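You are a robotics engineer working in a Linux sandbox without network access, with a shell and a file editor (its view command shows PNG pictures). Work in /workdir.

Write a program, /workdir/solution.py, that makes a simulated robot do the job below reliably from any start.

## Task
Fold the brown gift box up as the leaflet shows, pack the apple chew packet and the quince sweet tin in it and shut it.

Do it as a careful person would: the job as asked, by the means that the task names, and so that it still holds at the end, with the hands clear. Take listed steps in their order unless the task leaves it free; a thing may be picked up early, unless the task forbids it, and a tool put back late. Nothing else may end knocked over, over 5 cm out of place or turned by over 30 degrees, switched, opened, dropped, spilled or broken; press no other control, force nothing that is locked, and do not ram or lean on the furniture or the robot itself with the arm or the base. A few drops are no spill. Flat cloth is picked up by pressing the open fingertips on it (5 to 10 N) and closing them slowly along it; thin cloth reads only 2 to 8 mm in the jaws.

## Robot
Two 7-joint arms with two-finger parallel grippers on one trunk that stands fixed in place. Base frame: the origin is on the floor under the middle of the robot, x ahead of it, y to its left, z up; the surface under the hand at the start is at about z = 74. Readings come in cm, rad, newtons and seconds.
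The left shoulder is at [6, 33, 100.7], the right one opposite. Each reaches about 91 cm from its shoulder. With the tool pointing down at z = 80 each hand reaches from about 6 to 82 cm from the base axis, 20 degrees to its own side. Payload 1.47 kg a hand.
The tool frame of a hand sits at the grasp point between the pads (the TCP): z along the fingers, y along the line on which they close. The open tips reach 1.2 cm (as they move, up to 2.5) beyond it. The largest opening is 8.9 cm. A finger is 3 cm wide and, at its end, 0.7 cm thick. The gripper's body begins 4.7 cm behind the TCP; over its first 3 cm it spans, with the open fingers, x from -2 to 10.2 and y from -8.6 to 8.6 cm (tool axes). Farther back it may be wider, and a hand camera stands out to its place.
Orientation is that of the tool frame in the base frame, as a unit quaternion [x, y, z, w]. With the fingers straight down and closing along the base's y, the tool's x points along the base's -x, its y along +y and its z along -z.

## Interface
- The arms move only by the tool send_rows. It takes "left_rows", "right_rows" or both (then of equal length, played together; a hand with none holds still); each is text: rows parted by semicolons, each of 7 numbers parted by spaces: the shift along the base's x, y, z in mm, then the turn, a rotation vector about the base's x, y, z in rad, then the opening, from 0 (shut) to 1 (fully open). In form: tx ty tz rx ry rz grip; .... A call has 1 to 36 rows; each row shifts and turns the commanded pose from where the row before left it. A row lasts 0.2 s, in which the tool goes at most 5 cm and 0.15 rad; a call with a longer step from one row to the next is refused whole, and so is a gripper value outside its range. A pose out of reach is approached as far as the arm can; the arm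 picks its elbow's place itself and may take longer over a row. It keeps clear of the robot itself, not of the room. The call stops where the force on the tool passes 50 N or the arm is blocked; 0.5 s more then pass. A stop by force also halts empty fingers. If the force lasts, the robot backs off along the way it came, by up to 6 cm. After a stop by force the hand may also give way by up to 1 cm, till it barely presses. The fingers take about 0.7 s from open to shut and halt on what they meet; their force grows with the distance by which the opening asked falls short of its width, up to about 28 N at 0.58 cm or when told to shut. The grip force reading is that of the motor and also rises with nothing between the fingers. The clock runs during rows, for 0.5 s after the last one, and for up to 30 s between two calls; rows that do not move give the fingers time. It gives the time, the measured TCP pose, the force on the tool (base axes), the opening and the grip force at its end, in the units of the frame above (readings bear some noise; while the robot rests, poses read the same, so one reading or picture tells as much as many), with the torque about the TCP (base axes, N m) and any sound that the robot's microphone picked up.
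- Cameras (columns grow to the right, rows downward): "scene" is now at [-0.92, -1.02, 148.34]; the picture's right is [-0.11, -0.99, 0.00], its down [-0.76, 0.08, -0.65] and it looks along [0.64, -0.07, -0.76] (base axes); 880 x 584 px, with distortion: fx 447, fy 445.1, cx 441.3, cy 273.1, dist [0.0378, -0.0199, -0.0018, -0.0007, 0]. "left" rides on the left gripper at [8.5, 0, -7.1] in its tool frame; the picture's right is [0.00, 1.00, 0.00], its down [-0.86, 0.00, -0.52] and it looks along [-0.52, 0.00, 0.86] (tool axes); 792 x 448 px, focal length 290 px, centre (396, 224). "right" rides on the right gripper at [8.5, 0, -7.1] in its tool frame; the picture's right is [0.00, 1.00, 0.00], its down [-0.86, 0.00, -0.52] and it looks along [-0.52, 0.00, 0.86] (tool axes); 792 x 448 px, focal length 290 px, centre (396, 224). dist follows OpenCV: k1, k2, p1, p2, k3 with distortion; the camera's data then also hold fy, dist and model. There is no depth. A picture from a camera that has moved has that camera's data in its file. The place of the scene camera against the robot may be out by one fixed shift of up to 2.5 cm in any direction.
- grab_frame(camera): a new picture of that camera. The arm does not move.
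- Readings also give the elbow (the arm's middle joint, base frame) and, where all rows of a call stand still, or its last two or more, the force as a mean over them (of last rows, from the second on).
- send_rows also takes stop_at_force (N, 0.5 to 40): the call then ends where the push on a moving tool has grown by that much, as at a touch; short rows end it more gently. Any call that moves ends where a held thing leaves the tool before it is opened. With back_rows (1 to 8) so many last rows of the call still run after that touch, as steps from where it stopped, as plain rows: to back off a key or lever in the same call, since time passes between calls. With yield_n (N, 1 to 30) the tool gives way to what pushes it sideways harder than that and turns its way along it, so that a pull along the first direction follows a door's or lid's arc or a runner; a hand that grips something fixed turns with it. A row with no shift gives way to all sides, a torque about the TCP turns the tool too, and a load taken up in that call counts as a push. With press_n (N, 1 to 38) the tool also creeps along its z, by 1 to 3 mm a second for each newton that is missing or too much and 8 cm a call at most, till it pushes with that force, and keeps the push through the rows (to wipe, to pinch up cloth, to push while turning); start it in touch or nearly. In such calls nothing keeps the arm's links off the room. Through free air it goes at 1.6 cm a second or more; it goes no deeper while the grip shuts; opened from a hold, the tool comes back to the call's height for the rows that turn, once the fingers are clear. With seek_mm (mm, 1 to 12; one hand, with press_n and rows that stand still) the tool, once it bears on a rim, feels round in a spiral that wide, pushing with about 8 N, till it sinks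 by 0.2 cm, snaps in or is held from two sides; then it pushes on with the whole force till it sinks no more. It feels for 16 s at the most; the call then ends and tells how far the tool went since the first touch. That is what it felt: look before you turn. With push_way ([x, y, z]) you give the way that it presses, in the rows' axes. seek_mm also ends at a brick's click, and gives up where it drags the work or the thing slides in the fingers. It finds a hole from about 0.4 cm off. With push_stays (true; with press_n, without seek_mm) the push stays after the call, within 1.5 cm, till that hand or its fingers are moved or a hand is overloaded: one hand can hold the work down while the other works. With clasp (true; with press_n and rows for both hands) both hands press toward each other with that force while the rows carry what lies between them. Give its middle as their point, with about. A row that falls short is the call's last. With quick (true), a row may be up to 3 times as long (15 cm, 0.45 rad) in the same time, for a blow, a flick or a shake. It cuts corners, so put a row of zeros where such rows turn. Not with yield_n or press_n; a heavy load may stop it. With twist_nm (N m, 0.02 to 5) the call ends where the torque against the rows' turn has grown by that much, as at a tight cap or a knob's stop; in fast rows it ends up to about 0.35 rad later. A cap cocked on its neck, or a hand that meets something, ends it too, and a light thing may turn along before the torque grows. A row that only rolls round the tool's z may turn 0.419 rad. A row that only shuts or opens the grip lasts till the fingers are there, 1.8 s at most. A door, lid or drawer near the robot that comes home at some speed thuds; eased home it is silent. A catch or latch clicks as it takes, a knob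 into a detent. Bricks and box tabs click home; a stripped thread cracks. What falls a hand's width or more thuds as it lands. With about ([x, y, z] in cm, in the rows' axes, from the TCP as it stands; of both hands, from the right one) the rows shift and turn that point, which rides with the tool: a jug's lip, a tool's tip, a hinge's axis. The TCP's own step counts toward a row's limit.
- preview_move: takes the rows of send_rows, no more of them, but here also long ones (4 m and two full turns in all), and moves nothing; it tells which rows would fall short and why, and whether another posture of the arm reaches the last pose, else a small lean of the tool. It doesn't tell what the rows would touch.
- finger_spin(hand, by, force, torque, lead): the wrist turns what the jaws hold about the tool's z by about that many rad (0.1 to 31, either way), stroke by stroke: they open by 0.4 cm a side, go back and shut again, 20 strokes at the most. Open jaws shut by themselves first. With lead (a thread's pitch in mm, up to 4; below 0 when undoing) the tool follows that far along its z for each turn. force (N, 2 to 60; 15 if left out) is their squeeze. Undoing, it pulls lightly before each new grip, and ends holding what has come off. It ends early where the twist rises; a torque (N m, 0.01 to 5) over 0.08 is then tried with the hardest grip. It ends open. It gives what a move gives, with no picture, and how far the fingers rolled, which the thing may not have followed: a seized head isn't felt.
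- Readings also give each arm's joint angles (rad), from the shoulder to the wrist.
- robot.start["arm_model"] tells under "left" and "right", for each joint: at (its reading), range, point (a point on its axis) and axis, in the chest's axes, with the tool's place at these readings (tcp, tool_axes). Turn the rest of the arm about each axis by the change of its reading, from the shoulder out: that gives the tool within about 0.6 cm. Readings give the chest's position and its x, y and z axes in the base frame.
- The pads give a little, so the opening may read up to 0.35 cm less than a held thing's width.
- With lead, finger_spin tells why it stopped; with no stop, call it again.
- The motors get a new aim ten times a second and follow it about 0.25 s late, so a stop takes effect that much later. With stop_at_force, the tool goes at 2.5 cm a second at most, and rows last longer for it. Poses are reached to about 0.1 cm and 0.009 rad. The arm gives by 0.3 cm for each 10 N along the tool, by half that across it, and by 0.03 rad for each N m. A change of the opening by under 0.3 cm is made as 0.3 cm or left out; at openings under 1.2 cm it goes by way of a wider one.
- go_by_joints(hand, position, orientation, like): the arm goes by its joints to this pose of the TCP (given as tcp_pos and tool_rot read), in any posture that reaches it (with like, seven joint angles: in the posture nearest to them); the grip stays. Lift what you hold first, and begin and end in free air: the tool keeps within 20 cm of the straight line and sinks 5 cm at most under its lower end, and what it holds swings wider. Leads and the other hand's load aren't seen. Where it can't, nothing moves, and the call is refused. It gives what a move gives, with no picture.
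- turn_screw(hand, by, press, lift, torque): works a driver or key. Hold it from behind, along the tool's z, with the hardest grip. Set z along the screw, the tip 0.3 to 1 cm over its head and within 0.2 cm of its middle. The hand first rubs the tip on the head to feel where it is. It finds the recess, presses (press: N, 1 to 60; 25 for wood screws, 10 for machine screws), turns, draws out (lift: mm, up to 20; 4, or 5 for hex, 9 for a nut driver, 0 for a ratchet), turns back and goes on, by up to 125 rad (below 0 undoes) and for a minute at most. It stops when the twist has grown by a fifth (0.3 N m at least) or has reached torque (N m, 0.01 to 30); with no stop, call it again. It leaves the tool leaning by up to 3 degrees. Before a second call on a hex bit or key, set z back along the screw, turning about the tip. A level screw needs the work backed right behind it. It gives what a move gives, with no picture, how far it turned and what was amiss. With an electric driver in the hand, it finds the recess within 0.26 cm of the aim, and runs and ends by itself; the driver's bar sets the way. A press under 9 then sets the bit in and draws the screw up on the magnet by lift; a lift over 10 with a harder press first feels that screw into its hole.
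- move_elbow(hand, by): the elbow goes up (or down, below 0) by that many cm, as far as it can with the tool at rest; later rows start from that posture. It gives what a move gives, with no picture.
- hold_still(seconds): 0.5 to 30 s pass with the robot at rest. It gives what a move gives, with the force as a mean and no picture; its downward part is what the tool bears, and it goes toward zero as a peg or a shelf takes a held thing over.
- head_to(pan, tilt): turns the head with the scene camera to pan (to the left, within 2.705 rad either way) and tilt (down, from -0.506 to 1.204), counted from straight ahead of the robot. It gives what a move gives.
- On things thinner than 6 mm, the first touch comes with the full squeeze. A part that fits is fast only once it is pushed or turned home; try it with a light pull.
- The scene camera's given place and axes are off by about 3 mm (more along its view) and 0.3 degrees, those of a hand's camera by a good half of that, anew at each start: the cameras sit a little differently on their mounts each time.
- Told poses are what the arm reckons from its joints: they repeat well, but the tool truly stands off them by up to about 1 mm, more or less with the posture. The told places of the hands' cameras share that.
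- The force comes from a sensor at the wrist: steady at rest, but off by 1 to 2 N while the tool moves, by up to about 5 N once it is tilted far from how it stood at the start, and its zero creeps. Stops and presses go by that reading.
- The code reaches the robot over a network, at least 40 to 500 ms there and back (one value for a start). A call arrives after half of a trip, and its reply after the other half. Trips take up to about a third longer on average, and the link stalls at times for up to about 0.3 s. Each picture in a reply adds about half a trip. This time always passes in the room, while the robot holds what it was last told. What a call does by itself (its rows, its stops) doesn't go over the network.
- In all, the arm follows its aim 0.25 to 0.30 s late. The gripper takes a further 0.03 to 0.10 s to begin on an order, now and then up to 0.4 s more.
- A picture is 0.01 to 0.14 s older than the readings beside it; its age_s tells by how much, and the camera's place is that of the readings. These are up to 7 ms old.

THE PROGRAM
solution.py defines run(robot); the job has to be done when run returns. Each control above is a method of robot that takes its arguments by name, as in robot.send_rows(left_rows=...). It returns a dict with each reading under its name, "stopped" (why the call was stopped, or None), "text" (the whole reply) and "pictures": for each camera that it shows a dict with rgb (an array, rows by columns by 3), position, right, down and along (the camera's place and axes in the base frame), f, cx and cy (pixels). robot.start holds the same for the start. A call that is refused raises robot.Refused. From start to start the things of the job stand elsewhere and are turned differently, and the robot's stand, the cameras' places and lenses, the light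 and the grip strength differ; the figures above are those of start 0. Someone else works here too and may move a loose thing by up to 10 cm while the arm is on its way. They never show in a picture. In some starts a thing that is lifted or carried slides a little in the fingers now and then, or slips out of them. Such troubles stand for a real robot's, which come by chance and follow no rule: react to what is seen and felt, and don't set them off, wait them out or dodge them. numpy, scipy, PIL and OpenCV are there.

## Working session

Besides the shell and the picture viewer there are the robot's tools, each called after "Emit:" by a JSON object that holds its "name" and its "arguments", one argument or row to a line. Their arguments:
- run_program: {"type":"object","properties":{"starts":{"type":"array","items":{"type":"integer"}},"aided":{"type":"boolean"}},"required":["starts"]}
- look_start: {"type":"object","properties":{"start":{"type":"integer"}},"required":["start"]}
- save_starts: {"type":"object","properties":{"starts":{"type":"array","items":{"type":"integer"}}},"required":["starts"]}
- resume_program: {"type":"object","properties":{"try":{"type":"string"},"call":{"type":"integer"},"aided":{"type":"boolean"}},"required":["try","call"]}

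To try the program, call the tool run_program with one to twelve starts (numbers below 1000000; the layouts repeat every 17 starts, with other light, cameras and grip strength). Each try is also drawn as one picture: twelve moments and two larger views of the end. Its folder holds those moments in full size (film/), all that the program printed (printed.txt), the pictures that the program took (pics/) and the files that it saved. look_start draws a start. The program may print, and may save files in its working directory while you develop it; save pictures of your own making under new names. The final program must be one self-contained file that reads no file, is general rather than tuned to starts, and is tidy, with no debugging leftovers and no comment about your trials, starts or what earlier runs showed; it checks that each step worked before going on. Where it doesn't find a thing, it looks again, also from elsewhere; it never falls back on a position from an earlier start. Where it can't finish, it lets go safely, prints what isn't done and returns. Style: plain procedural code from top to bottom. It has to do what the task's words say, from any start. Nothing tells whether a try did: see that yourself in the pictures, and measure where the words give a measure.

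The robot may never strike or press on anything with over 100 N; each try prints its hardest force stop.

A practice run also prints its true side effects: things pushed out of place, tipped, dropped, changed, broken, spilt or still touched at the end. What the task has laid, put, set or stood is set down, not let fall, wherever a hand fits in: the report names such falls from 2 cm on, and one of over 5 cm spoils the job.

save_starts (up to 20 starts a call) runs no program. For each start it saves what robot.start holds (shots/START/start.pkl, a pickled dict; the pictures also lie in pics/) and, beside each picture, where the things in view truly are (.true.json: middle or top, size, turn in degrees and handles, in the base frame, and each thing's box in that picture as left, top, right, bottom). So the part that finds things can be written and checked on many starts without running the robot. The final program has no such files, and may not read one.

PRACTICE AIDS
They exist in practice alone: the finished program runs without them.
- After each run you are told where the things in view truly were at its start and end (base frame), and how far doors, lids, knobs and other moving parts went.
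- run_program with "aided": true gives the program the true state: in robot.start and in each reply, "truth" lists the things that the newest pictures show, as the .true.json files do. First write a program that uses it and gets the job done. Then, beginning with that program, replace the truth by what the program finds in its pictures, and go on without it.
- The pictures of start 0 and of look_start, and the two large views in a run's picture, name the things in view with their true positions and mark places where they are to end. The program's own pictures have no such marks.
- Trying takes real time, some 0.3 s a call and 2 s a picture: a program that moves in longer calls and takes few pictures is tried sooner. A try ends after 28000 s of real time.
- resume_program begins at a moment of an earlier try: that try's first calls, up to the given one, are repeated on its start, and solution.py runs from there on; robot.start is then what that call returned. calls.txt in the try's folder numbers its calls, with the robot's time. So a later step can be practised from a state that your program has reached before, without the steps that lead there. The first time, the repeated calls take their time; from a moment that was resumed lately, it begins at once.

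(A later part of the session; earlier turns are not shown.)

Emit:
{"name": "run_program", "arguments": {
  "starts": [401,404,318],
  "aided": true
}}

```text
start 401: the program ran to its end; ended at 739 s after 316 calls; force stops 0; side effects: none; picture: runs/040_start401/film.png
truly, at the start (base frame, cm): brown gift box middle [54.3, -1.8, 74.1], turned -85.0 degrees; apple chew packet middle [65.4, -37.4, 74.9], turned -80.0 degrees; brown gift box inside top [54.7, -1.7, 74.3], turned -85.0 degrees; quince sweet tin middle [62.9, 34.0, 74.9], turned 84.0 degrees; brown gift box left inner wall middle [52.8, 16.8, 74.1], turned to 0.0 degrees (shut 90.0, open 0.0); brown gift box left front ear middle [45.1, 8.4, 74.1], turned to -0.0 degrees (shut 90.0, open 0.0); brown gift box left wall top middle [53.1, 13.5, 74.1], turned to 0.0 degrees (shut 90.0, open 0.0); brown gift box left outer wall middle [53.3, 10.1, 74.1], turned to -0.0 degrees (shut 90.0, open 0.0); brown gift box left back ear middle [61.7, 9.7, 74.1], turned to 0.0 degrees (shut 90.0, open 0.0); brown gift box front wall middle [45.9, -2.4, 74.1], turned to 0.0 degrees (shut 90.0, open 0.0); brown gift box back wall middle [62.7, -1.1, 74.1], turned to -0.0 degrees (shut 90.0, open 0.0)
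truly, at the end (base frame, cm): brown gift box middle [54.0, -0.1, 74.1], turned -89.0 degrees; apple chew packet middle [54.4, -0.1, 75.2], turned -88.0 degrees; brown gift box inside top [54.4, -0.1, 74.3], turned -89.0 degrees; quince sweet tin middle [54.5, 0.1, 77.0], turned 92.0 degrees; brown gift box right wall top middle [54.2, -8.6, 80.3], turned to 88.1 degrees (shut 90.0, open 0.0); brown gift box left wall top middle [53.7, 8.4, 80.2], turned to 93.3 degrees (shut 90.0, open 0.0); brown gift box right front ear middle [51.1, -8.7, 77.1], turned to 89.5 degrees (shut 90.0, open 0.0); brown gift box right outer wall middle [54.2, -8.9, 77.2], turned to 89.5 degrees (shut 90.0, open 0.0); brown gift box left front ear middle [50.7, 8.3, 77.1], turned to 89.5 degrees (shut 90.0, open 0.0); brown gift box left outer wall middle [53.7, 8.8, 77.2], turned to 89.6 degrees (shut 90.0, open 0.0); brown gift box right inner wall middle [54.2, -8.2, 77.3], turned to 91.2 degrees (shut 90.0, open 0.0); brown gift box right lid wing middle [54.3, -7.6, 77.8], turned to 94.5 degrees (shut 90.0, open 0.0); brown gift box left inner wall middle [53.8, 8.0, 77.2], turned to 86.1 degrees (shut 90.0, open 0.0); brown gift box left lid wing middle [53.9, 7.4, 77.8], turned to 94.6 degrees (shut 90.0, open 0.0); brown gift box left back ear middle [56.7, 8.5, 77.0], turned to 89.5 degrees (shut 90.0, open 0.0); brown gift box lid middle [54.0, -0.1, 80.0], turned to 91.3 degrees (shut 90.0, open 0.0)
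truly, parts that move: brown gift box left inner wall turns from 90 (shut) to 0 (open) degrees: 0 at the start, 0 to 100.7 on the way, 86.1 at the end; brown gift box left front ear turns from 90 (shut) to 0 (open) degrees: -0 at the start, -0 to 140.3 on the way, 89.5 at the end; brown gift box left wall top turns from 90 (shut) to 0 (open) degrees: 0 at the start, -0.2 to 99.2 on the way, 93.3 at the end; brown gift box left outer wall turns from 90 (shut) to 0 (open) degrees: -0 at the start, -0 to 90.5 on the way, 89.6 at the end; brown gift box left back ear turns from 90 (shut) to 0 (open) degrees: 0 at the start, -19.8 to 138.9 on the way, 89.5 at the end; brown gift box front wall turns from 90 (shut) to 0 (open) degrees: 0 at the start, 0 to 127.2 on the way, 89.3 at the end; brown gift box back wall turns from 90 (shut) to 0 (open) degrees: -0 at the start, -0.4 to 145 on the way, 91.1 at the end; brown gift box left lid wing turns from 90 (shut) to 0 (open) degrees: 0 at the start, 0 to 166.9 on the way, 94.6 at the end
The box is folded, packed and shut.

start 404: the program ran to its end; ended at 660 s after 319 calls; force stops 0; side effects: none; picture: runs/040_start404/film.png
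truly, at the start (base frame, cm): brown gift box middle [53.3, -3.7, 74.1], turned -85.0 degrees; apple chew packet middle [68.6, -41.5, 74.9], turned 68.0 degrees; brown gift box inside top [53.7, -3.7, 74.3], turned -85.0 degrees; quince sweet tin middle [64.8, 34.1, 74.9], turned 18.0 degrees; brown gift box right front ear middle [45.9, -15.2, 74.1], turned to -0.0 degrees (shut 90.0, open 0.0); brown gift box right wall top middle [54.6, -18.9, 74.1], turned to 0.0 degrees (shut 90.0, open 0.0); brown gift box right inner wall middle [54.8, -22.2, 74.1], turned to 0.0 degrees (shut 90.0, open 0.0); brown gift box right outer wall middle [54.3, -15.6, 74.1], turned to -0.0 degrees (shut 90.0, open 0.0); brown gift box front wall middle [44.9, -4.4, 74.1], turned to 0.0 degrees (shut 90.0, open 0.0); brown gift box left inner wall middle [51.7, 14.9, 74.1], turned to 0.0 degrees (shut 90.0, open 0.0); brown gift box left front ear middle [44.1, 6.4, 74.1], turned to -0.0 degrees (shut 90.0, open 0.0); brown gift box left wall top middle [52.0, 11.5, 74.1], turned to 0.0 degrees (shut 90.0, open 0.0); brown gift box right back ear middle [62.5, -13.8, 74.1], turned to 0.0 degrees (shut 90.0, open 0.0); brown gift box left outer wall middle [52.3, 8.2, 74.1], turned to -0.0 degrees (shut 90.0, open 0.0); brown gift box back wall middle [61.7, -3.0, 74.1], turned to -0.0 degrees (shut 90.0, open 0.0); brown gift box left back ear middle [60.7, 7.8, 74.1], turned to 0.0 degrees (shut 90.0, open 0.0)
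truly, at the end (base frame, cm): brown gift box middle [54.0, -0.5, 74.1], turned -91.0 degrees; apple chew packet middle [54.4, -0.3, 75.2], turned 90.0 degrees; brown gift box inside top [54.4, -0.5, 74.3], turned -91.0 degrees; quince sweet tin middle [54.2, -0.1, 77.0], turned -91.0 degrees; brown gift box right wall top middle [53.9, -9.0, 80.3], turned to 87.9 degrees (shut 90.0, open 0.0); brown gift box left wall top middle [54.1, 8.0, 80.2], turned to 93.3 degrees (shut 90.0, open 0.0); brown gift box right front ear middle [50.8, -9.0, 77.1], turned to 89.5 degrees (shut 90.0, open 0.0); brown gift box right outer wall middle [53.9, -9.4, 77.2], turned to 89.5 degrees (shut 90.0, open 0.0); brown gift box right inner wall middle [53.9, -8.6, 77.3], turned to 91.5 degrees (shut 90.0, open 0.0); brown gift box left front ear middle [51.0, 8.0, 77.1], turned to 89.5 degrees (shut 90.0, open 0.0); brown gift box right lid wing middle [54.0, -7.9, 77.8], turned to 98.0 degrees (shut 90.0, open 0.0); brown gift box left outer wall middle [54.1, 8.3, 77.2], turned to 89.6 degrees (shut 90.0, open 0.0); brown gift box left inner wall middle [54.1, 7.6, 77.2], turned to 86.0 degrees (shut 90.0, open 0.0); brown gift box left lid wing middle [54.2, 6.9, 77.8], turned to 98.6 degrees (shut 90.0, open 0.0); brown gift box left back ear middle [57.0, 8.0, 77.0], turned to 89.5 degrees (shut 90.0, open 0.0); brown gift box lid middle [54.0, -0.5, 80.0], turned to 91.3 degrees (shut 90.0, open 0.0)
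truly, parts that move: brown gift box right front ear turns from 90 (shut) to 0 (open) degrees: -0 at the start, -0 to 142.7 on the way, 89.5 at the end; brown gift box right wall top turns from 90 (shut) to 0 (open) degrees: 0 at the start, -0.2 to 89.7 on the way, 87.9 at the end; brown gift box right inner wall turns from 90 (shut) to 0 (open) degrees: 0 at the start, 0 to 121.3 on the way, 91.5 at the end; brown gift box right outer wall turns from 90 (shut) to 0 (open) degrees: -0 at the start, -0 to 90.5 on the way, 89.5 at the end; brown gift box front wall turns from 90 (shut) to 0 (open) degrees: 0 at the start, 0 to 127.4 on the way, 89.2 at the end; brown gift box left inner wall turns from 90 (shut) to 0 (open) degrees: 0 at the start, 0 to 100 on the way, 86 at the end; brown gift box left front ear turns from 90 (shut) to 0 (open) degrees: -0 at the start, -0 to 141.2 on the way, 89.5 at the end; brown gift box left wall top turns from 90 (shut) to 0 (open) degrees: 0 at the start, -0.2 to 99.3 on the way, 93.3 at the end
The box is folded, packed and shut.

start 318: the program ran to its end; ended at 503 s after 211 calls; force stops 0; side effects: none; picture: runs/040_start318/film.png
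truly, at the start (base frame, cm): brown gift box middle [58.3, 9.1, 74.1], turned -90.0 degrees; apple chew packet middle [62.5, -31.8, 74.9], turned 147.0 degrees; brown gift box inside top [58.7, 9.2, 74.3], turned -90.0 degrees; quince sweet tin middle [68.5, 36.6, 74.9], turned 13.0 degrees; brown gift box right front ear middle [50.0, -1.8, 74.1], turned to -0.0 degrees (shut 90.0, open 0.0); brown gift box right inner wall middle [58.4, -9.5, 74.1], turned to 0.0 degrees (shut 90.0, open 0.0); brown gift box right wall top middle [58.4, -6.1, 74.1], turned to 0.0 degrees (shut 90.0, open 0.0); brown gift box right outer wall middle [58.4, -2.8, 74.1], turned to -0.0 degrees (shut 90.0, open 0.0); brown gift box left front ear middle [49.9, 19.9, 74.1], turned to -0.0 degrees (shut 90.0, open 0.0); brown gift box front wall middle [49.8, 9.1, 74.1], turned to 0.0 degrees (shut 90.0, open 0.0); brown gift box right back ear middle [66.7, -1.7, 74.1], turned to 0.0 degrees (shut 90.0, open 0.0); brown gift box left wall top middle [58.1, 24.4, 74.1], turned to 0.0 degrees (shut 90.0, open 0.0); brown gift box left outer wall middle [58.2, 21.0, 74.1], turned to -0.0 degrees (shut 90.0, open 0.0); brown gift box left inner wall middle [58.1, 27.8, 74.1], turned to 0.0 degrees (shut 90.0, open 0.0); brown gift box back wall middle [66.7, 9.2, 74.1], turned to -0.0 degrees (shut 90.0, open 0.0); brown gift box left back ear middle [66.5, 20.1, 74.1], turned to 0.0 degrees (shut 90.0, open 0.0)
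truly, at the end (base frame, cm): brown gift box middle [54.1, 0.3, 74.1], turned -92.0 degrees; apple chew packet middle [62.5, -31.8, 74.9], turned 147.0 degrees; brown gift box inside top [54.5, 0.3, 74.3], turned -92.0 degrees; quince sweet tin middle [68.5, 36.6, 74.9], turned 13.0 degrees; brown gift box left inner wall middle [54.6, 18.9, 74.3], turned to 0.4 degrees (shut 90.0, open 0.0); brown gift box right inner wall middle [53.6, -18.3, 74.2], turned to -0.0 degrees (shut 90.0, open 0.0); brown gift box right lid wing middle [61.8, -9.8, 85.2], turned to 10.4 degrees (shut 90.0, open 0.0); brown gift box left lid wing middle [62.7, 10.0, 85.1], turned to 0.4 degrees (shut 90.0, open 0.0); brown gift box left wall top middle [54.5, 15.6, 74.2], turned to 0.6 degrees (shut 90.0, open 0.0); brown gift box right wall top middle [53.7, -15.0, 74.2], turned to -0.0 degrees (shut 90.0, open 0.0); brown gift box left front ear middle [50.4, 9.2, 77.6], turned to 82.0 degrees (shut 90.0, open 0.0); brown gift box right front ear middle [50.0, -8.3, 77.6], turned to 83.6 degrees (shut 90.0, open 0.0); brown gift box left outer wall middle [54.4, 12.2, 74.2], turned to 0.4 degrees (shut 90.0, open 0.0); brown gift box right outer wall middle [53.8, -11.6, 74.2], turned to 0.1 degrees (shut 90.0, open 0.0); brown gift box left back ear middle [58.2, 9.1, 77.6], turned to 80.7 degrees (shut 90.0, open 0.0); brown gift box right back ear middle [57.7, -8.6, 77.6], turned to 83.6 degrees (shut 90.0, open 0.0)
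truly, parts that move: brown gift box right front ear turns from 90 (shut) to 0 (open) degrees: -0 at the start, -0 to 144.4 on the way, 83.6 at the end; brown gift box right inner wall turns from 90 (shut) to 0 (open) degrees: 0 at the start, -0.4 to 0.7 on the way, -0 at the end; brown gift box right wall top turns from 90 (shut) to 0 (open) degrees: 0 at the start, -0.7 to 1.2 on the way, -0 at the end; brown gift box right outer wall turns from 90 (shut) to 0 (open) degrees: -0 at the start, -1.9 to 0.8 on the way, 0.1 at the end; brown gift box left front ear turns from 90 (shut) to 0 (open) degrees: -0 at the start, -0 to 142.1 on the way, 82 at the end; brown gift box front wall turns from 90 (shut) to 0 (open) degrees: 0 at the start, 0 to 127.8 on the way, 74.7 at the end; brown gift box right back ear turns from 90 (shut) to 0 (open) degrees: 0 at the start, -18.5 to 143 on the way, 83.6 at the end; brown gift box left wall top turns from 90 (shut) to 0 (open) degrees: 0 at the start, -0.2 to 0.6 on the way, 0.6 at the end
While raising the front wall: the right hand could not reach.
While letting go: the right hand could not reach.
While letting go: the right hand could not reach.
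While folding the right side wall: the right side wall is not doubled.
While folding the right side wall: the box is not to be seen.
While folding the right side wall: the box is not to be seen.
While folding the right side wall: the right side wall is not doubled.
While folding the right side wall: the box is not to be seen.
While folding the right side wall: the box is not to be seen.
Not done: folding the right side wall, folding the left side wall, folding the right wing, folding the left wing, folding the tuck flap, packing the apple chew packet, packing the quince sweet tin, shutting the lid.
```

```bash
cd /workdir; grep -n "" runs/040_start318/log.txt | sed -n 1,75p | cut -c1-230
```

```text
1:STEP finding the box call 0 0s
2:. 2 6s go_by_joints<survey r p[ 51.9 -15.   99.6] F[ 0. -0. -0.] w8.88 g0 q[ 1.  -0.3 -0.6  2.5 -0.6  0.4  0.9] | 58.3,9.1,0
3:. 3 11s go_by_joints<survey l p[52.  15.  99.5] F[-0.  0. -1.] w8.88 g0 q[ 1.  -0.3 -0.6  2.5 -0.6  0.4  0.9] | 58.3,9.1,0
4:ITEM d2 apple (array([ 62.59, -31.48,  74.  ]), 147) ([62.5, -31.8, 74.9], 147.0)
5:ITEM d2 quinc (array([68.5 , 36.96, 74.  ]), 13) ([68.5, 36.6, 74.9], 13.0)
6:. 6 24s travel<park<release<survey l p[48. 30. 98.] F[0. 0. 0.] w8.88 g0 q[ 1.5 -0.9 -1.3  2.2 -0.5  1.2 -1.1] | 58.3,9.1,0
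7:. 7 27s go_by_joints<park<release<survey l p[48.  29.9 97.9] F[-0.  0. -0.] w8.88 g0 q[ 0.2 -0.2 -0.3  2.2  0.3  1.1 -1.8] | 58.3,9.1,0
8:. 8 32s travel<survey r p[55.2  3.1 97. ] F[-0.  0.  0.] w8.88 g0 q[ 1.   0.5 -0.5  1.4  0.3  1.3 -1.7] | 58.3,9.1,0
9:. 11 40s travel<survey r p[54.8  2.9 97. ] F[-0.  0. -0.] w8.88 g0 q[ 1.3  0.7 -1.1  1.4  0.6  1.4  1.3] | 58.3,9.1,0
10:SURVEY ['58.20,9.46,0.6 q183', '58.14,9.66,0.4 q181', '58.14,9.06,0.4 q143', '59.05,10.46,-0.0 q152', '58.46,9.60,0.2 q139', '59.02,10.46,0.0 q152'] [58.3   9.33 74.  ] 0.30000000000000004 40.10000000000014 [-0.68 -1.44  0.1 ] 
11:STEP raising the front wall call 13 40s
12:. 14 46s travel<approach<drag_to_edge<raise_front r p[59.1  9.1 84.2] F[-0. -0. -1.] w7.47 g0 q[ 0.7  1.3 -0.2  0.3  0.3  1.7  0.6] | 58.3,9.1,0
13:LOC d7 approach<drag_to_edge<raise_front was 58.30,9.33,0.3 fit 58.30,9.33,0.3 q137 far q137 {} | 58.3,9.1,0
14:. 16 49s drag_to_edge<raise_front r p[59.1  9.1 84.2] F[-0.  0.  0.] w7.47 g0 q[ 0.7  1.3 -0.2  0.3  0.3  1.7  0.6] | 58.3,9.1,0
15:REACH 16 drag_to_edge<raise_front row 1 (row 1: the arm is stretched; short by 3.8 cm and 0.017 rad)
16:PRINT While raising the front wall: the right hand could not reach.
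17:. 17 50s release<clear_hands r p[59.1  9.  84.9] F[-0.  0. -0.] w7.47 g0 q[ 0.7  1.3 -0.2  0.4  0.3  1.7  0.6] | 58.3,9.1,0
18:REACH 17 release<clear_hands row 1 (row 1: the arm is stretched; short by 1.3 cm and 0.0 rad)
19:PRINT While letting go: the right hand could not reach.
20:. 18 51s release<clear_hands r p[59.2  8.9 85.3] F[-0.  0.  0.] w7.47 g0 q[ 0.7  1.3 -0.2  0.4  0.3  1.7  0.6] | 58.3,9.1,0
21:REACH 18 release<clear_hands row 1 (row 1: the arm is stretched; short by 1.7 cm and 0.0 rad)
22:PRINT While letting go: the right hand could not reach.
23:. 19 52s travel<approach<drag_to_edge<raise_front r p[59.   9.2 84.3] F[-0.  0.  0.] w7.47 g0 q[ 0.6  1.2 -0.1  0.4  0.2  1.7  0.6] | 58.3,9.1,0
24:LOC d8 approach<drag_to_edge<raise_front was 58.30,9.33,0.3 fit 57.90,9.39,0.3 q138 far q138 {} | 58.3,9.1,0
25:. 21 56s drag_to_edge<raise_front r p[59.3  9.4 76.6] F[ 0. -0.  0.] w7.47 g0 q[0.6 1.3 0.1 0.5 0.1 1.5 0.6] | 58.3,9.1,0
26:. 22 57s press<drag_to_edge<raise_front r p[59.4  9.6 76.2] F[-1. -1.  6.] w7.59 g2 q[0.6 1.3 0.  0.5 0.1 1.5 0.6] | 58.4,9.2,0
27:LOC d9 drag_to_edge<raise_front was 58.10,9.36,0.3 fit 58.24,9.42,0.3 q133 far q133 {} | 58.4,9.2,0
28:. 24 63s drag_to_edge<raise_front r p[49.   0.2 76.2] F[2. 2. 8.] w7.68 g4 q[0.6 0.6 0.1 1.8 0.1 0.9 0.5] | 49.2,2.0,4
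29:LOC d10 drag_to_edge<raise_front was 49.73,1.88,0.2 fit 49.07,2.14,4.0 q154 far q154 {} | 49.2,2.0,4
30:. 26 68s drag_to_edge<raise_front r p[47.5 -2.2 76.2] F[ 1.  3. 10.] w7.64 g3 q[0.5 0.6 0.1 1.9 0.1 0.8 0.6] | 48.1,0.0,3
31:LOC d11 drag_to_edge<raise_front was 48.09,0.43,2.4 fit 47.89,0.17,3.0 q143 far q143 {} | 48.1,0.0,3
32:. 28 71s press<drag_to_edge<raise_front r p[47.5 -2.2 76.1] F[-1.  2. 14.] w7.75 g6 q[0.5 0.6 0.1 1.9 0.1 0.8 0.6] | 48.1,0.0,3
33:. 29 74s go_by_joints<raise_front l p[36.5  8.4 84.8] F[-0.  0. -1.] w8.88 g0 q[ 1.7  0.2 -0.8  3.   0.2 -0.9 -1. ] | 48.1,0.0,3
34:. 30 76s raise_front l p[34.7  4.3 75.8] F[ 0.  1. -0.] w4.00 g0 q[ 1.6  0.7 -0.6  2.9  0.2 -1.1 -0.6] | 48.1,0.0,3
35:. 31 77s raise_front l p[37.7  4.5 74.8] F[-0.  0. -0.] w4.00 g0 q[ 1.5  0.8 -0.6  2.8  0.1 -1.1 -0.6] | 48.1,0.0,3
36:. 32 80s raise_front l p[39.   4.5 80. ] F[-4.  0. -2.] w4.07 g2 q[ 1.5  0.5 -0.7  2.9  0.1 -0.9 -0.7] | 48.1,0.0,3 f=42
37:. 33 82s raise_front l p[38.8  4.5 78. ] F[-2.  1.  3.] w0.32 g20 q[ 1.5  0.7 -0.6  2.8  0.1 -1.  -0.7] | 48.3,0.0,2 f=44
38:. 34 83s travel<unload<release<raise_front r p[47.  -2.7 76.6] F[-0. -0.  0.] w7.43 g0 q[0.5 0.5 0.  1.9 0.1 0.9 0.6] | 48.4,0.0,2 f=43
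39:STOP 34 travel<unload<release<raise_front stopped in row 3 (right hand): the held thing left the tool; the comma
40:. 35 85s travel<unload<release<raise_front r p[47.4 -2.2 78.7] F[0. 0. 0.] w7.43 g0 q[0.5 0.5 0.1 1.9 0.1 0.9 0.6] | 48.4,0.0,2 f=43
41:. 36 86s release<raise_front r p[48.9 -2.4 86.5] F[-0.  0.  0.] w7.43 g0 q[0.5 0.4 0.  1.8 0.1 1.1 0.6] | 48.4,0.0,3 f=43
42:. 37 90s travel<park<release<raise_front r p[ 48. -30.  98.] F[-0.  0.  0.] w7.43 g0 q[ 0.1 -0.2 -0.2  2.2  0.3  1.2 -1.8] | 48.4,0.0,3 f=43
43:. 38 91s go_by_joints<park<release<raise_front r p[ 48. -30.  98.] F[-0.  0.  0.] w7.43 g0 q[ 0.1 -0.2 -0.2  2.2  0.3  1.2 -1.8] | 48.4,0.0,3 f=43
44:. 39 92s raise_front l p[38.8  4.5 78.4] F[-1.  0.  0.] w0.32 g20 q[ 1.5  0.6 -0.6  2.8  0.1 -1.  -0.7] | 48.4,0.0,3 t2 f=42
45:. 40 95s settle_front<raise_front l p[38.8  4.5 78. ] F[-1.  0.  0.] w0.32 g20 q[ 1.5  0.7 -0.6  2.8  0.1 -1.  -0.7] | 48.4,0.0,2 f=43
46:STOP 40 settle_front<raise_front stopped in row 11 (left hand): the force on the tool changed by as muc
47:. 41 96s settle_front<raise_front l p[38.8  4.5 78.2] F[0. 0. 1.] w0.32 g20 q[ 1.5  0.7 -0.6  2.8  0.1 -1.  -0.7] | 48.4,0.0,3 f=43
48:. 42 98s carry_home<raise_front l p[44.8  4.7 78.1] F[-1.  0.  1.] w0.32 g20 q[ 1.3  0.7 -0.7  2.7 -0.1 -1.  -0.7] | 54.2,-0.2,0 f=43
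49:. 43 100s bend_front<raise_front l p[46.8  4.6 79.5] F[ 0. -0.  1.] w0.32 g20 q[ 0.6  0.4 -0.3  2.4 -1.3 -0.4  0.1] | 54.3,-0.4,0 f=66
50:. 45 105s bend_front<raise_front l p[44.7  4.7 78.1] F[ 0.  0. -0.] w0.32 g20 q[ 1.3  0.7 -0.6  2.7 -0.1 -1.  -0.7] | 54.1,-0.4,0 f=44
51:. 46 106s grip<release<raise_front l p[44.8  4.6 78.1] F[ 0.  0. -0.] w3.40 g0 q[ 1.3  0.7 -0.6  2.7 -0.1 -1.  -0.7] | 54.2,-0.5,0 f=36
52:. 47 108s release<raise_front l p[39.5  7.9 83.2] F[0. 0. 0.] w3.40 g0 q[ 1.4  0.3 -0.7  3.  -0.1 -0.9 -0.9] | 54.2,-0.5,0 f=36
53:. 48 110s travel<park<release<raise_front l p[48. 30. 98.] F[ 0.  0. -0.] w3.40 g0 q[ 1.1 -0.4 -1.1  2.2  0.   1.1 -1.5] | 54.2,-0.5,0 f=36
54:. 49 113s go_by_joints<park<release<raise_front l p[48. 30. 98.] F[ 0.  0. -0.] w3.40 g0 q[ 0.2 -0.2 -0.3  2.2  0.3  1.2 -1.8] | 54.2,-0.5,0 f=36
55:LOC d12 raise_front<_run_code was 54.00,0.00,0.0 fit 54.06,-0.34,0.0 q112 far q112 {'f': 35} | 54.2,-0.5,0 f=36
56:STEP raising the back wall call 50 113s
57:LOC d13 search_box<bring_home was 54.03,-0.17,0.0 fit 54.09,-0.37,0.0 q114 far q114 {} | 54.2,-0.5,0 f=36
58:. 52 121s travel<raise_back r p[ 71.4 -18.7  78.7] F[-0. -0. -0.] w0.00 g19 q[-0.1  1.1  0.   1.2  1.1  1.3 -2.2] | 54.2,-0.5,0
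59:. 53 125s travel<approach<raise_back l p[47.3  1.9 84.8] F[-0.  0. -1.] w4.99 g0 q[ 0.5  0.3  0.1  2.  -0.   0.8 -2.5] | 54.2,-0.5,0 f=36
60:LOC d14 approach<raise_back was 54.06,-0.27,0.0 fit 54.06,-0.27,0.2 q82 far q82 {} | 54.2,-0.5,0 f=36
61:. 55 131s raise_back l p[45.8  1.7 76.6] F[-0.  1.  2.] w4.99 g0 q[ 0.6  0.4  0.1  2.1 -0.1  0.6 -2.4] | 53.7,-0.5,0 t20 f=20
62:. 56 133s raise_back r p[ 71.3 -12.8  77.7] F[-0.  0.  0.] w0.00 g18 q[ 0.   1.1  0.   1.2  1.2  1.2 -2.2] | 53.7,-0.5,0 t20 f=20
63:. 57 135s raise_back l p[47.3  1.6 82.8] F[ 0.  0. -0.] w4.99 g0 q[ 0.5  0.3  0.1  2.  -0.1  0.8 -2.4] | 53.8,-0.5,0 t14 f=27
64:. 58 137s travel<raise_back l p[53.4  1.5 80.5] F[-0. -0. -0.] w4.99 g0 q[ 0.8  0.4 -0.2  2.1 -0.6  0.3 -1.9] | 53.8,-0.5,0 t14 f=27
65:. 59 138s raise_back l p[53.6  1.7 77.4] F[-0.  0.  5.] w4.99 g0 q[ 0.8  0.5 -0.2  2.1 -0.7  0.2 -1.9] | 54.0,-0.5,0 t6 rw=12 f=28 b=8 l=4
66:. 60 140s press<raise_back l p[53.6  1.7 76.9] F[-2.  3. 13.] w5.13 g3 q[ 0.8  0.5 -0.2  2.1 -0.7  0.2 -1.8] | 54.0,-0.5,0 rw=23 f=28 b=13 l=6
67:. 61 144s raise_back r p[ 58.4 -12.8  87.7] F[ 1. -1. -1.] w0.00 g18 q[ 0.   0.5 -0.   1.9  1.2  1.2 -2.3] | 54.1,-0.5,0 rw=21 b=92 f=28 l=7
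68:. 63 152s raise_back r p[ 70.6 -19.8  81.1] F[-0. -0.  0.] w0.00 g19 q[-0.1  1.  -0.   1.3  1.1  1.3 -2.2] | 54.1,-0.5,0 f=28 b=45 rw=10
69:. 64 153s travel<unload<release<raise_back l p[53.4  1.8 78.3] F[-0.  0. -1.] w4.92 g0 q[ 0.8  0.5 -0.2  2.1 -0.7  0.3 -1.9] | 54.0,-0.5,0 f=28 b=45 rw=10
70:STOP 64 travel<unload<release<raise_back stopped in row 4 (left hand): the held thing left the tool; the comman
71:. 65 154s travel<unload<release<raise_back l p[53.6  1.7 79.5] F[-0. -0. -1.] w4.92 g0 q[ 0.8  0.4 -0.2  2.1 -0.7  0.3 -1.9] | 54.0,-0.5,0 f=28 b=45 rw=10
72:. 66 156s release<raise_back l p[50.2  1.7 86.8] F[ 0.  0. -0.] w4.92 g0 q[ 0.8  0.2 -0.1  2.2 -0.6  0.4 -2. ] | 54.0,-0.5,0 rw=10 f=28 b=45
73:. 67 160s travel<park<release<raise_back l p[47.9 30.  98. ] F[ 0.  0. -0.] w4.92 g0 q[ 0.4 -0.2 -0.4  2.2  0.3  1.1 -1.8] | 54.0,-0.5,0 rw=10 b=45
74:. 68 161s go_by_joints<park<release<raise_back l p[47.9 30.  98. ] F[ 0.  0. -0.] w4.92 g0 q[ 0.2 -0.2 -0.3  2.2  0.3  1.1 -1.8] | 54.0,-0.5,0 rw=10 b=45
75:LOC d15 raise_back<_run_code was 54.06,-0.27,0.1 fit 53.92,-0.33,-0.1 q110 far q110 {'b': 43, 'f': 27} | 54.0,-0.5,0 rw=10 b=45
```

View /workdir/runs/040_start318/film.png

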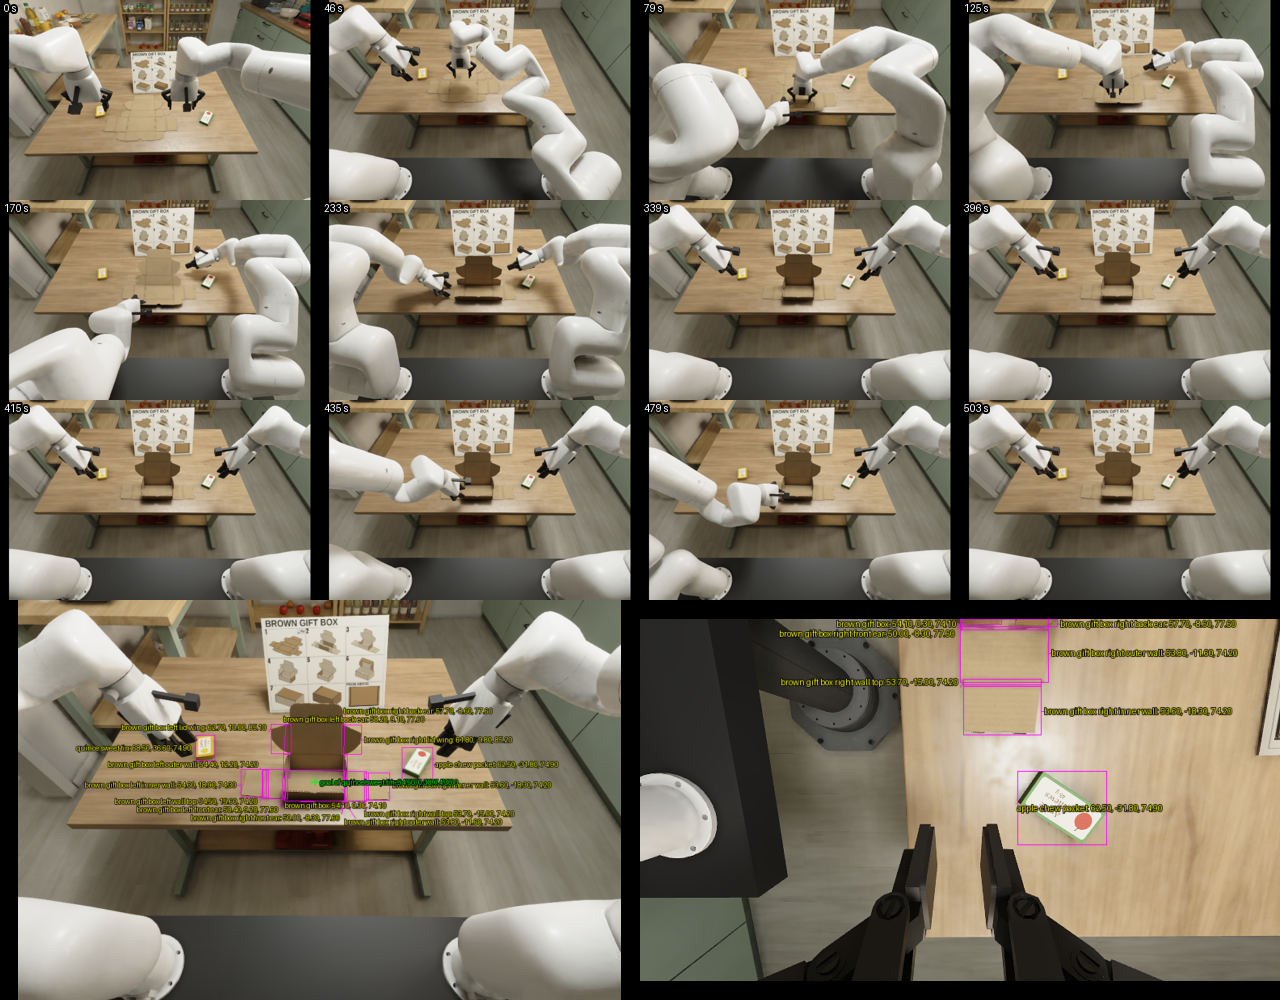

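```bash
cd /workdir && awk '/STEP folding the right side wall/{f=1} f' runs/040_start318/log.txt | head -62 | sed 's/ q\[[^]]*\]//' | cut -c1-210
```

```text
STEP folding the right side wall call 127 324s
. 128 329s travel<unload<release<fold_side r p[ 53.6 -18.8  77.3] F[-0.  0.  0.] w5.91 g0 | 54.0,-0.3,0 rbe=84 rfe=84 rw=10 lbe=81 lfe=82
STOP 128 travel<unload<release<fold_side stopped in row 3 (right hand): the held thing left the tool; the comma
. 129 330s travel<unload<release<fold_side r p[ 53.8 -18.8  79.3] F[-1.  0. -0.] w5.91 g0 | 54.0,-0.3,0 rbe=84 rfe=84 rw=10 lbe=81 lfe=82
. 130 332s release<fold_side r p[ 53.8 -23.9  85.4] F[-0.  0. -0.] w5.91 g0 | 54.0,-0.3,0 rw=10 lbe=81 lfe=82 rfe=84 rbe=84
. 131 334s travel<park<release<fold_side r p[ 47.9 -30.   98. ] F[-1.  0.  0.] w5.91 g0 | 54.0,-0.3,0 lbe=81 lfe=82 b=81 f=70 rw=10
. 132 334s go_by_joints<park<release<fold_side r p[ 48. -30.  98.] F[-0.  0. -0.] w5.91 g0 | 54.0,-0.3,0 lbe=81 lfe=82 b=81 f=70 rw=10
. 133 336s release<hold_front<fold_side l p[56.  31.4 83.4] F[0. 0. 0.] w0.00 g17 | 54.0,-0.3,0 lbe=81 lfe=82 rw=10 rfe=84 rbe=84
. 134 338s travel<park<release<hold_front<fold_side l p[48.1 30.  98. ] F[ 0.  0. -0.] w0.00 g17 | 54.0,-0.3,0 rw=10 rfe=84 lfe=82 rbe=84 lbe=81
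. 135 339s go_by_joints<park<release<hold_front<fol l p[48. 30. 98.] F[ 0.  0. -0.] w0.00 g17 | 54.0,-0.3,0 rw=10 rfe=84 lfe=82 rbe=84 lbe=81
LOC d24 hold_front<fold_side was 53.80,-0.23,-0.2 fit 53.80,-0.17,-0.2 q129 far q129 {'f': 71} | 54.0,-0.3,0 rw=10 rfe=84 lfe=82 rbe=84 lbe=81
. 137 344s travel<approach<hold_front<fold_side l p[44.1  8.3 86.5] F[ 0.  0. -0.] w3.40 g0 | 54.0,-0.3,0 lfe=82 f=70 lbe=81 rfe=84 b=81 rbe=84
LOC d25 approach<hold_front<fold_side was 53.80,-0.20,-0.2 fit 53.60,0.00,0.2 q91 far q91 {} | 54.0,-0.3,0 lfe=82 f=70 lbe=81 rfe=84 b=81 rbe=84
. 139 349s hold_front<fold_side l p[46.8  4.4 78.9] F[ 0.  0. -0.] w3.40 g0 | 54.0,-0.3,0 f=70 lfe=82 lbe=81 rfe=84 b=81 rbe=84
. 140 351s hold_front<fold_side l p[46.6  4.5 79.3] F[ 0.  1. -0.] w0.28 g20 | 53.7,-0.3,0 f=70 lfe=82 lbe=81 rfe=84 b=80 rbe=84
. 141 353s settle_front<hold_front<fold_side l p[46.6  4.5 79. ] F[-0.  1.  0.] w0.28 g20 | 53.7,-0.3,0 f=71 lfe=82 lbe=81 rfe=84 b=80 rbe=84
STOP 141 settle_front<hold_front<fold_side stopped in row 9 (left hand): the force on the tool changed by as much
. 142 354s settle_front<hold_front<fold_side l p[46.7  4.5 79.1] F[ 0.  1. -0.] w0.28 g20 | 53.7,-0.3,0 f=70 lfe=82 lbe=81 rfe=84 b=80 rbe=84
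. 143 356s bend_front<fold_side l p[48.3  4.5 79.5] F[0. 1. 0.] w0.28 g20 | 53.7,-0.4,0 lfe=82 f=89 lbe=81 b=80 rfe=84 rbe=84
. 144 357s carry_home<fold_side l p[48.6  4.6 79.5] F[-0.  0.  0.] w0.28 g20 | 54.0,-0.2,0 lfe=82 f=89 lbe=81 b=80 rfe=84 rbe=84
. 145 363s travel<roll_side_over<fold_side r p[ 53.1 -26.   77.3] F[-1.  0.  0.] w0.00 g16 | 54.0,-0.2,0 lfe=82 f=89 lbe=81 b=79 rfe=84
. 146 364s roll_side_over<fold_side l p[48.6  5.7 80.6] F[ 0.  0. -0.] w0.32 g20 | 53.9,0.5,0 t6 lfe=82 f=84 lbe=81 b=78 rfe=84
. 147 366s roll_side_over<fold_side r p[ 53.2 -21.   76.7] F[-1.  1.  1.] w0.00 g17 | 54.0,0.5,0 t3 lfe=82 f=87 lbe=81 rfe=84 b=76 rbe=83
. 148 368s roll_side_over<fold_side l p[48.8  4.5 79.7] F[0. 1. 3.] w0.28 g21 | 54.2,-0.4,0 lfe=82 f=89 lbe=81 rfe=84 b=76 rbe=83
. 149 371s roll_side_over<fold_side r p[ 53.2 -12.5  83.6] F[-0.  0. -0.] w4.99 g0 | 54.2,-0.4,0 lfe=82 f=89 rfe=84 rbe=83 rw=10 lbe=81 b=76
. 150 373s roll_side_over<fold_side r p[53.2 -9.3 82.2] F[-0. -0. -0.] w5.41 g0 | 54.2,-0.4,0 lfe=82 f=89 rfe=93 rbe=83 rw=10 lbe=81 b=76
. 151 377s roll_side_over<fold_side r p[53.3 -7.6 78.2] F[0. 0. 0.] w3.45 g1 | 54.1,-0.3,0 rfe=89 rbe=83 lfe=82 f=89 b=76 lbe=81 rw=10
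. 152 379s roll_side_over<fold_side r p[53.4 -8.5 78. ] F[ 0. -6.  4.] w0.53 g22 | 54.1,-0.1,0 rfe=90 rbe=79 lfe=82 f=90 lbe=81 b=76 rw=10
. 153 380s grip<pinch_side<roll_side_over<fold_side r p[53.4 -8.5 78. ] F[ 0. -5.  3.] w0.55 g22 | 54.1,-0.1,0 rfe=90 rbe=79 lfe=82 f=90 lbe=81 b=76 rw=10
PRINT While folding the right side wall: the right side wall is not doubled.
. 154 381s grip<release<clear_hands l p[48.6  4.5 79.4] F[0. 1. 0.] w3.40 g0 | 54.0,0.2,0 rfe=90 rbe=79 f=90 lfe=82 lbe=81 b=76 rw=10
. 155 383s release<clear_hands l p[48.6  8.  86.7] F[1. 0. 0.] w3.40 g0 | 54.0,0.2,0 rfe=90 rbe=79 f=90 lfe=82 b=76 rw=10 lbe=81
. 156 385s travel<park<release<clear_hands l p[48.  30.1 98. ] F[-0.  1. -1.] w3.40 g0 | 54.0,0.3,0 rfe=90 rbe=78 f=90 b=76 rw=10 lfe=82 lbe=81
. 157 386s go_by_joints<park<release<clear_hands l p[48. 30. 98.] F[1. 1. 0.] w3.40 g0 | 54.0,0.3,0 rfe=90 rbe=78 f=90 b=76 rw=10 lfe=82 lbe=81
. 158 388s grip<release<clear_hands r p[53.3 -8.2 78.1] F[-0. -0. -0.] w2.39 g0 | 54.1,0.3,0 rfe=84 rbe=78 f=75 b=76 rw=10 lfe=82 lbe=81
. 159 390s release<clear_hands r p[53.2 -7.5 85.8] F[-0. -0.  0.] w2.39 g0 | 54.1,0.3,0 rfe=84 rw=10 rbe=78 f=75 b=76 lfe=82 lbe=81
. 160 394s travel<park<release<clear_hands r p[ 48.  -30.   98.1] F[-0.  0.  0.] w2.39 g0 | 54.1,0.3,0 rw=10 lfe=82 rfe=84 lbe=81 rbe=78
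. 161 396s go_by_joints<park<release<clear_hands r p[ 48. -30.  98.] F[-0.  0. -0.] w2.39 g0 | 54.1,0.3,0 rw=10 lfe=82 rfe=84 lbe=81 rbe=78
LOC d26 search_box<bring_home was 54.00,0.00,0.0 fit 54.78,0.46,2.5 q46 far q46 {} | 54.1,0.3,0 rw=10 lfe=82 rfe=84 lbe=81 rbe=78
LOC d27 hold_front<fold_side was 54.78,0.46,2.5 fit 55.10,0.46,3.8 q39 far q39 {'f': 65} | 54.1,0.3,0 rw=10 lfe=82 rfe=84 lbe=81 rbe=78
. 164 404s travel<approach<hold_front<fold_side l p[43.5  8.2 86. ] F[-0.  0. -0.] w3.40 g0 | 54.1,0.3,0 lfe=82 f=75 lbe=81 rfe=84 b=76 rbe=78
LOC d28 approach<hold_front<fold_side was 54.94,0.46,3.2 fit 56.04,-0.64,-2.1 q4 far q4 {} | 54.1,0.3,0 lfe=82 f=75 lbe=81 rfe=84 b=76 rbe=78
PRINT While folding the right side wall: the box is not to be seen.
. 166 408s release<clear_hands l p[40.3 11.5 92.6] F[ 0.  0. -0.] w3.40 g0 | 54.1,0.3,0 lfe=82 f=75 lbe=81 rfe=84 b=76
. 167 410s travel<park<release<clear_hands l p[48.1 30.  98.2] F[ 0.  0. -0.] w3.40 g0 | 54.1,0.3,0 rw=10 lfe=82 rfe=84 lbe=81 rbe=78
. 168 412s go_by_joints<park<release<clear_hands l p[48.  30.  97.9] F[0. 0. 0.] w3.40 g0 | 54.1,0.3,0 rw=10 lfe=82 rfe=84 lbe=81 rbe=78
LOC d29 search_box<bring_home was 54.94,0.46,3.2 fit 53.96,0.40,-0.0 q54 far q54 {} | 54.1,0.3,0 rw=10 lfe=82 rfe=84 lbe=81 rbe=78
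LOC d30 hold_front<fold_side was 53.96,0.40,-0.0 fit 54.12,0.40,0.5 q60 far q60 {'f': 73} | 54.1,0.3,0 rw=10 lfe=82 rfe=84 lbe=81 rbe=78
. 171 419s travel<approach<hold_front<fold_side l p[44.8  8.8 86.8] F[ 0.  1. -0.] w3.40 g0 | 54.1,0.3,0 lfe=82 f=75 lbe=81 b=76 rfe=84 rbe=78
LOC d31 approach<hold_front<fold_side was 54.04,0.40,0.2 fit 53.72,0.48,0.7 q27 far q27 {} | 54.1,0.3,0 lfe=82 f=75 lbe=81 b=76 rfe=84 rbe=78
PRINT While folding the right side wall: the box is not to be seen.
. 173 423s release<clear_hands l p[42.6 12.2 93.8] F[ 0.  1. -0.] w3.40 g0 | 54.1,0.3,0 lfe=82 f=75 lbe=81 b=76 rfe=84
. 174 426s travel<park<release<clear_hands l p[47.9 30.  98. ] F[ 0.  1. -0.] w3.40 g0 | 54.1,0.3,0 rw=10 lfe=82 rfe=84 lbe=81 rbe=78
. 175 428s go_by_joints<park<release<clear_hands l p[48. 30. 98.] F[-0.  1. -0.] w3.40 g0 | 54.1,0.3,0 rw=10 lfe=82 rfe=84 lbe=81 rbe=78
LOC d32 search_box<bring_home was 54.04,0.40,0.2 fit 53.98,0.40,0.1 q60 far q60 {} | 54.1,0.3,0 rw=10 lfe=82 rfe=84 lbe=81 rbe=78
LOC d33 hold_front<fold_side was 54.01,0.40,0.1 fit 53.95,0.40,-0.0 q60 far q60 {'f': 75} | 54.1,0.3,0 rw=10 lfe=82 rfe=84 lbe=81 rbe=78
. 178 435s travel<approach<hold_front<fold_side l p[45.1  8.8 86.9] F[ 0.  0. -0.] w3.40 g0 | 54.1,0.3,0 lfe=82 f=75 lbe=81 b=76 rfe=84 rbe=78
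LOC d34 approach<hold_front<fold_side was 53.98,0.40,0.1 fit 54.00,0.54,1.7 q41 far q41 {} | 54.1,0.3,0 lfe=82 f=75 lbe=81 b=76 rfe=84 rbe=78
. 180 439s hold_front<fold_side l p[47.3  5.  79. ] F[0. 0. 0.] w3.40 g0 | 54.1,0.3,0 f=75 lfe=82 lbe=81 rfe=84 b=76 rbe=78
. 181 441s hold_front<fold_side l p[47.2  5.  79.4] F[ 0.  1. -0.] w0.28 g20 | 54.0,0.4,1 t2 f=73 lfe=82 lbe=81 rfe=84 b=76 rbe=78
. 182 443s settle_front<hold_front<fold_side l p[47.2  5.  79.1] F[-0.  1.  1.] w0.28 g19 | 54.0,0.4,1 f=75 lfe=82 lbe=81 rfe=84 b=76 rbe=78
STOP 182 settle_front<hold_front<fold_side stopped in row 9 (left hand): the force on the tool changed by as much
```

```bash
cd /workdir && for r in 040_start401 040_start404; do echo $r; awk '/STEP folding the right side wall/{f=1} /STEP folding the right wing/{f=0} f' runs/$r/log.txt | grep -E "roll_side|LOC|carry|settle|bend" | sed 's/ q\[[^]]*\]//' | cut -c1-200 | head -16; done
```

```text
040_start401
LOC d23 hold_front<fold_side was 54.12,-0.20,-0.1 fit 54.24,-0.20,-0.3 q145 far q145 {'f': 69} | 54.4,-0.2,0 rw=11 rfe=83 lfe=81 rbe=83 lbe=80
LOC d24 approach<hold_front<fold_side was 54.18,-0.20,-0.2 fit 53.84,-0.14,1.0 q93 far q93 {} | 54.4,-0.2,0 lfe=81 f=71 lbe=80 rfe=83 b=80 rbe=83
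. 137 349s settle_front<hold_front<fold_side l p[46.8  4.4 79. ] F[-1.  2. -1.] w0.27 g22 | 54.1,-0.2,0 f=69 lfe=81 lbe=80 rfe=83 b=80 rbe=83
STOP 137 settle_front<hold_front<fold_side stopped in row 8 (left hand): the force on the tool changed by as much
. 138 350s settle_front<hold_front<fold_side l p[46.8  4.4 79.1] F[-1.  1. -1.] w0.27 g22 | 54.1,-0.2,0 f=69 lfe=81 lbe=80 rfe=83 b=80 rbe=83
. 139 351s bend_front<fold_side l p[48.6  4.4 79.4] F[-1.  1. -0.] w0.27 g22 | 54.1,-0.2,1 lfe=81 f=89 lbe=80 b=79 rfe=83 rbe=83
. 140 352s carry_home<fold_side l p[48.5  4.6 79.4] F[-1.  0. -0.] w0.27 g22 | 54.0,-0.1,0 lfe=81 f=89 lbe=80 b=79 rfe=83 rbe=83
. 141 358s travel<roll_side_over<fold_side r p[ 53.2 -25.9  77.2] F[ 0. -0.  0.] w0.00 g19 | 54.0,-0.1,0 lfe=81 f=89 lbe=80 b=79 rfe=83
. 142 360s roll_side_over<fold_side l p[48.6  5.6 80.6] F[-0.  0.  0.] w0.27 g22 | 54.0,0.1,0 t11 lfe=81 f=88 lo=8 lbe=80 b=79 rfe=83
. 143 361s roll_side_over<fold_side r p[ 53.1 -21.   76.8] F[ 1. -1.  0.] w0.00 g19 | 54.0,0.1,0 t11 lfe=81 f=88 lo=8 lbe=80 b=79 rfe=83 rbe=83
. 144 363s roll_side_over<fold_side l p[48.5  4.6 79.5] F[-1.  1.  0.] w0.27 g22 | 54.1,-0.1,0 ri=6 lfe=81 f=89 rt=7 ro=13 lbe=80 rfe=83 b=79 rbe=83
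. 145 366s roll_side_over<fold_side r p[ 53.2 -12.4  83.7] F[ 1. -1.  1.] w5.02 g0 | 54.0,-0.1,0 ri=6 rt=7 lfe=81 f=89 ro=85 rfe=89 rbe=88 rw=11 lbe=80 b=79
. 146 369s roll_side_over<fold_side r p[53.2 -9.4 82.3] F[ 1. -4.  2.] w5.43 g1 | 54.1,0.0,0 rt=29 ri=13 lfe=81 ro=90 f=89 rfe=90 rbe=90 rw=11 lbe=80 b=79
. 147 374s roll_side_over<fold_side r p[53.2 -7.6 78.4] F[ 0. -1.  1.] w3.53 g1 | 54.1,-0.1,0 ri=78 ro=90 rt=70 rfe=90 rbe=94 lfe=81 f=90 lbe=80 b=80 rw=11
STOP 147 roll_side_over<fold_side stopped in row 18 (right hand): the held thing left the tool; the comm
. 148 374s roll_side_over<fold_side r p[53.2 -7.6 78.3] F[-0. -2.  3.] w3.53 g1 | 54.1,0.0,0 ri=79 ro=90 rt=70 rfe=90 rbe=93 lfe=81 f=90 lbe=80 b=80 rw=11
040_start404
LOC d22 hold_front<fold_side was 54.00,-0.22,-0.4 fit 54.20,-0.16,-0.4 q121 far q121 {'f': 69} | 54.2,-0.1,0 rw=11 rfe=82 lfe=82 rbe=81 lbe=83
LOC d23 approach<hold_front<fold_side was 54.10,-0.19,-0.4 fit 53.90,-0.19,0.4 q91 far q91 {} | 54.2,-0.1,0 lfe=82 f=70 lbe=83 rfe=82 b=79 rbe=81
. 135 310s settle_front<hold_front<fold_side l p[46.8  4.4 79. ] F[0. 2. 1.] w0.27 g25 | 54.1,-0.1,0 f=69 lfe=82 lbe=83 rfe=82 b=79 rbe=81
STOP 135 settle_front<hold_front<fold_side stopped in row 8 (left hand): the force on the tool changed by as much
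. 136 310s settle_front<hold_front<fold_side l p[46.8  4.3 79.1] F[0. 2. 1.] w0.27 g25 | 54.1,-0.1,0 f=69 lfe=82 lbe=83 rfe=82 b=79 rbe=81
. 137 312s bend_front<fold_side l p[48.7  4.4 79.4] F[-1.  2.  1.] w0.27 g25 | 54.1,-0.1,0 f=89 lfe=82 lbe=83 b=78 rfe=82 rbe=81
. 138 312s carry_home<fold_side l p[48.6  4.6 79.4] F[-1.  2.  1.] w0.27 g25 | 54.0,0.1,0 f=89 lfe=82 lbe=83 b=78 rfe=82 rbe=81
. 139 318s travel<roll_side_over<fold_side r p[ 53.3 -26.   77.3] F[-0.  0. -0.] w0.00 g20 | 54.0,0.1,0 f=89 lfe=82 lbe=83 b=78 rfe=82
. 140 320s roll_side_over<fold_side l p[48.6  5.7 80.6] F[-1.  3.  2.] w0.27 g25 | 54.0,0.3,0 t11 f=88 lfe=82 lo=9 lbe=83 b=78 rfe=82
. 141 321s roll_side_over<fold_side r p[ 53.2 -21.   76.7] F[ 0. -0. -0.] w0.00 g20 | 54.0,0.3,0 t11 f=88 lfe=82 lo=9 lbe=83 b=78 rfe=82 rbe=81
. 142 322s roll_side_over<fold_side l p[48.6  4.5 79.5] F[-0.  2.  2.] w0.27 g25 | 54.1,0.1,0 ri=6 f=89 lfe=82 rt=6 ro=12 lbe=83 rfe=82 b=78 rbe=81
. 143 326s roll_side_over<fold_side r p[ 53.2 -12.5  83.6] F[ 0. -1. -0.] w5.04 g0 | 54.0,0.1,0 ri=7 rt=8 f=89 lfe=82 ro=83 rfe=89 rbe=88 rw=11 lbe=83 b=77
. 144 327s roll_side_over<fold_side r p[53.3 -9.4 82.2] F[ 0. -3.  0.] w5.67 g0 | 54.0,0.1,0 rt=27 ri=13 f=89 ro=90 lfe=82 rfe=90 rbe=90 rw=11 lbe=83 b=77
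. 145 332s roll_side_over<fold_side r p[53.2 -7.6 78.3] F[0. 0. 2.] w3.53 g1 | 54.0,0.0,0 ri=86 ro=90 rt=63 rfe=90 rbe=92 f=89 lfe=82 b=78 lbe=83 rw=11
STOP 145 roll_side_over<fold_side stopped in row 18 (right hand): the held thing left the tool; the comm
. 146 332s roll_side_over<fold_side r p[53.2 -7.6 78.2] F[ 0. -0.  2.] w3.53 g1 | 54.0,0.0,0 ri=87 ro=89 rt=63 rfe=89 rbe=90 f=89 lfe=82 b=78 lbe=83 rw=11
```

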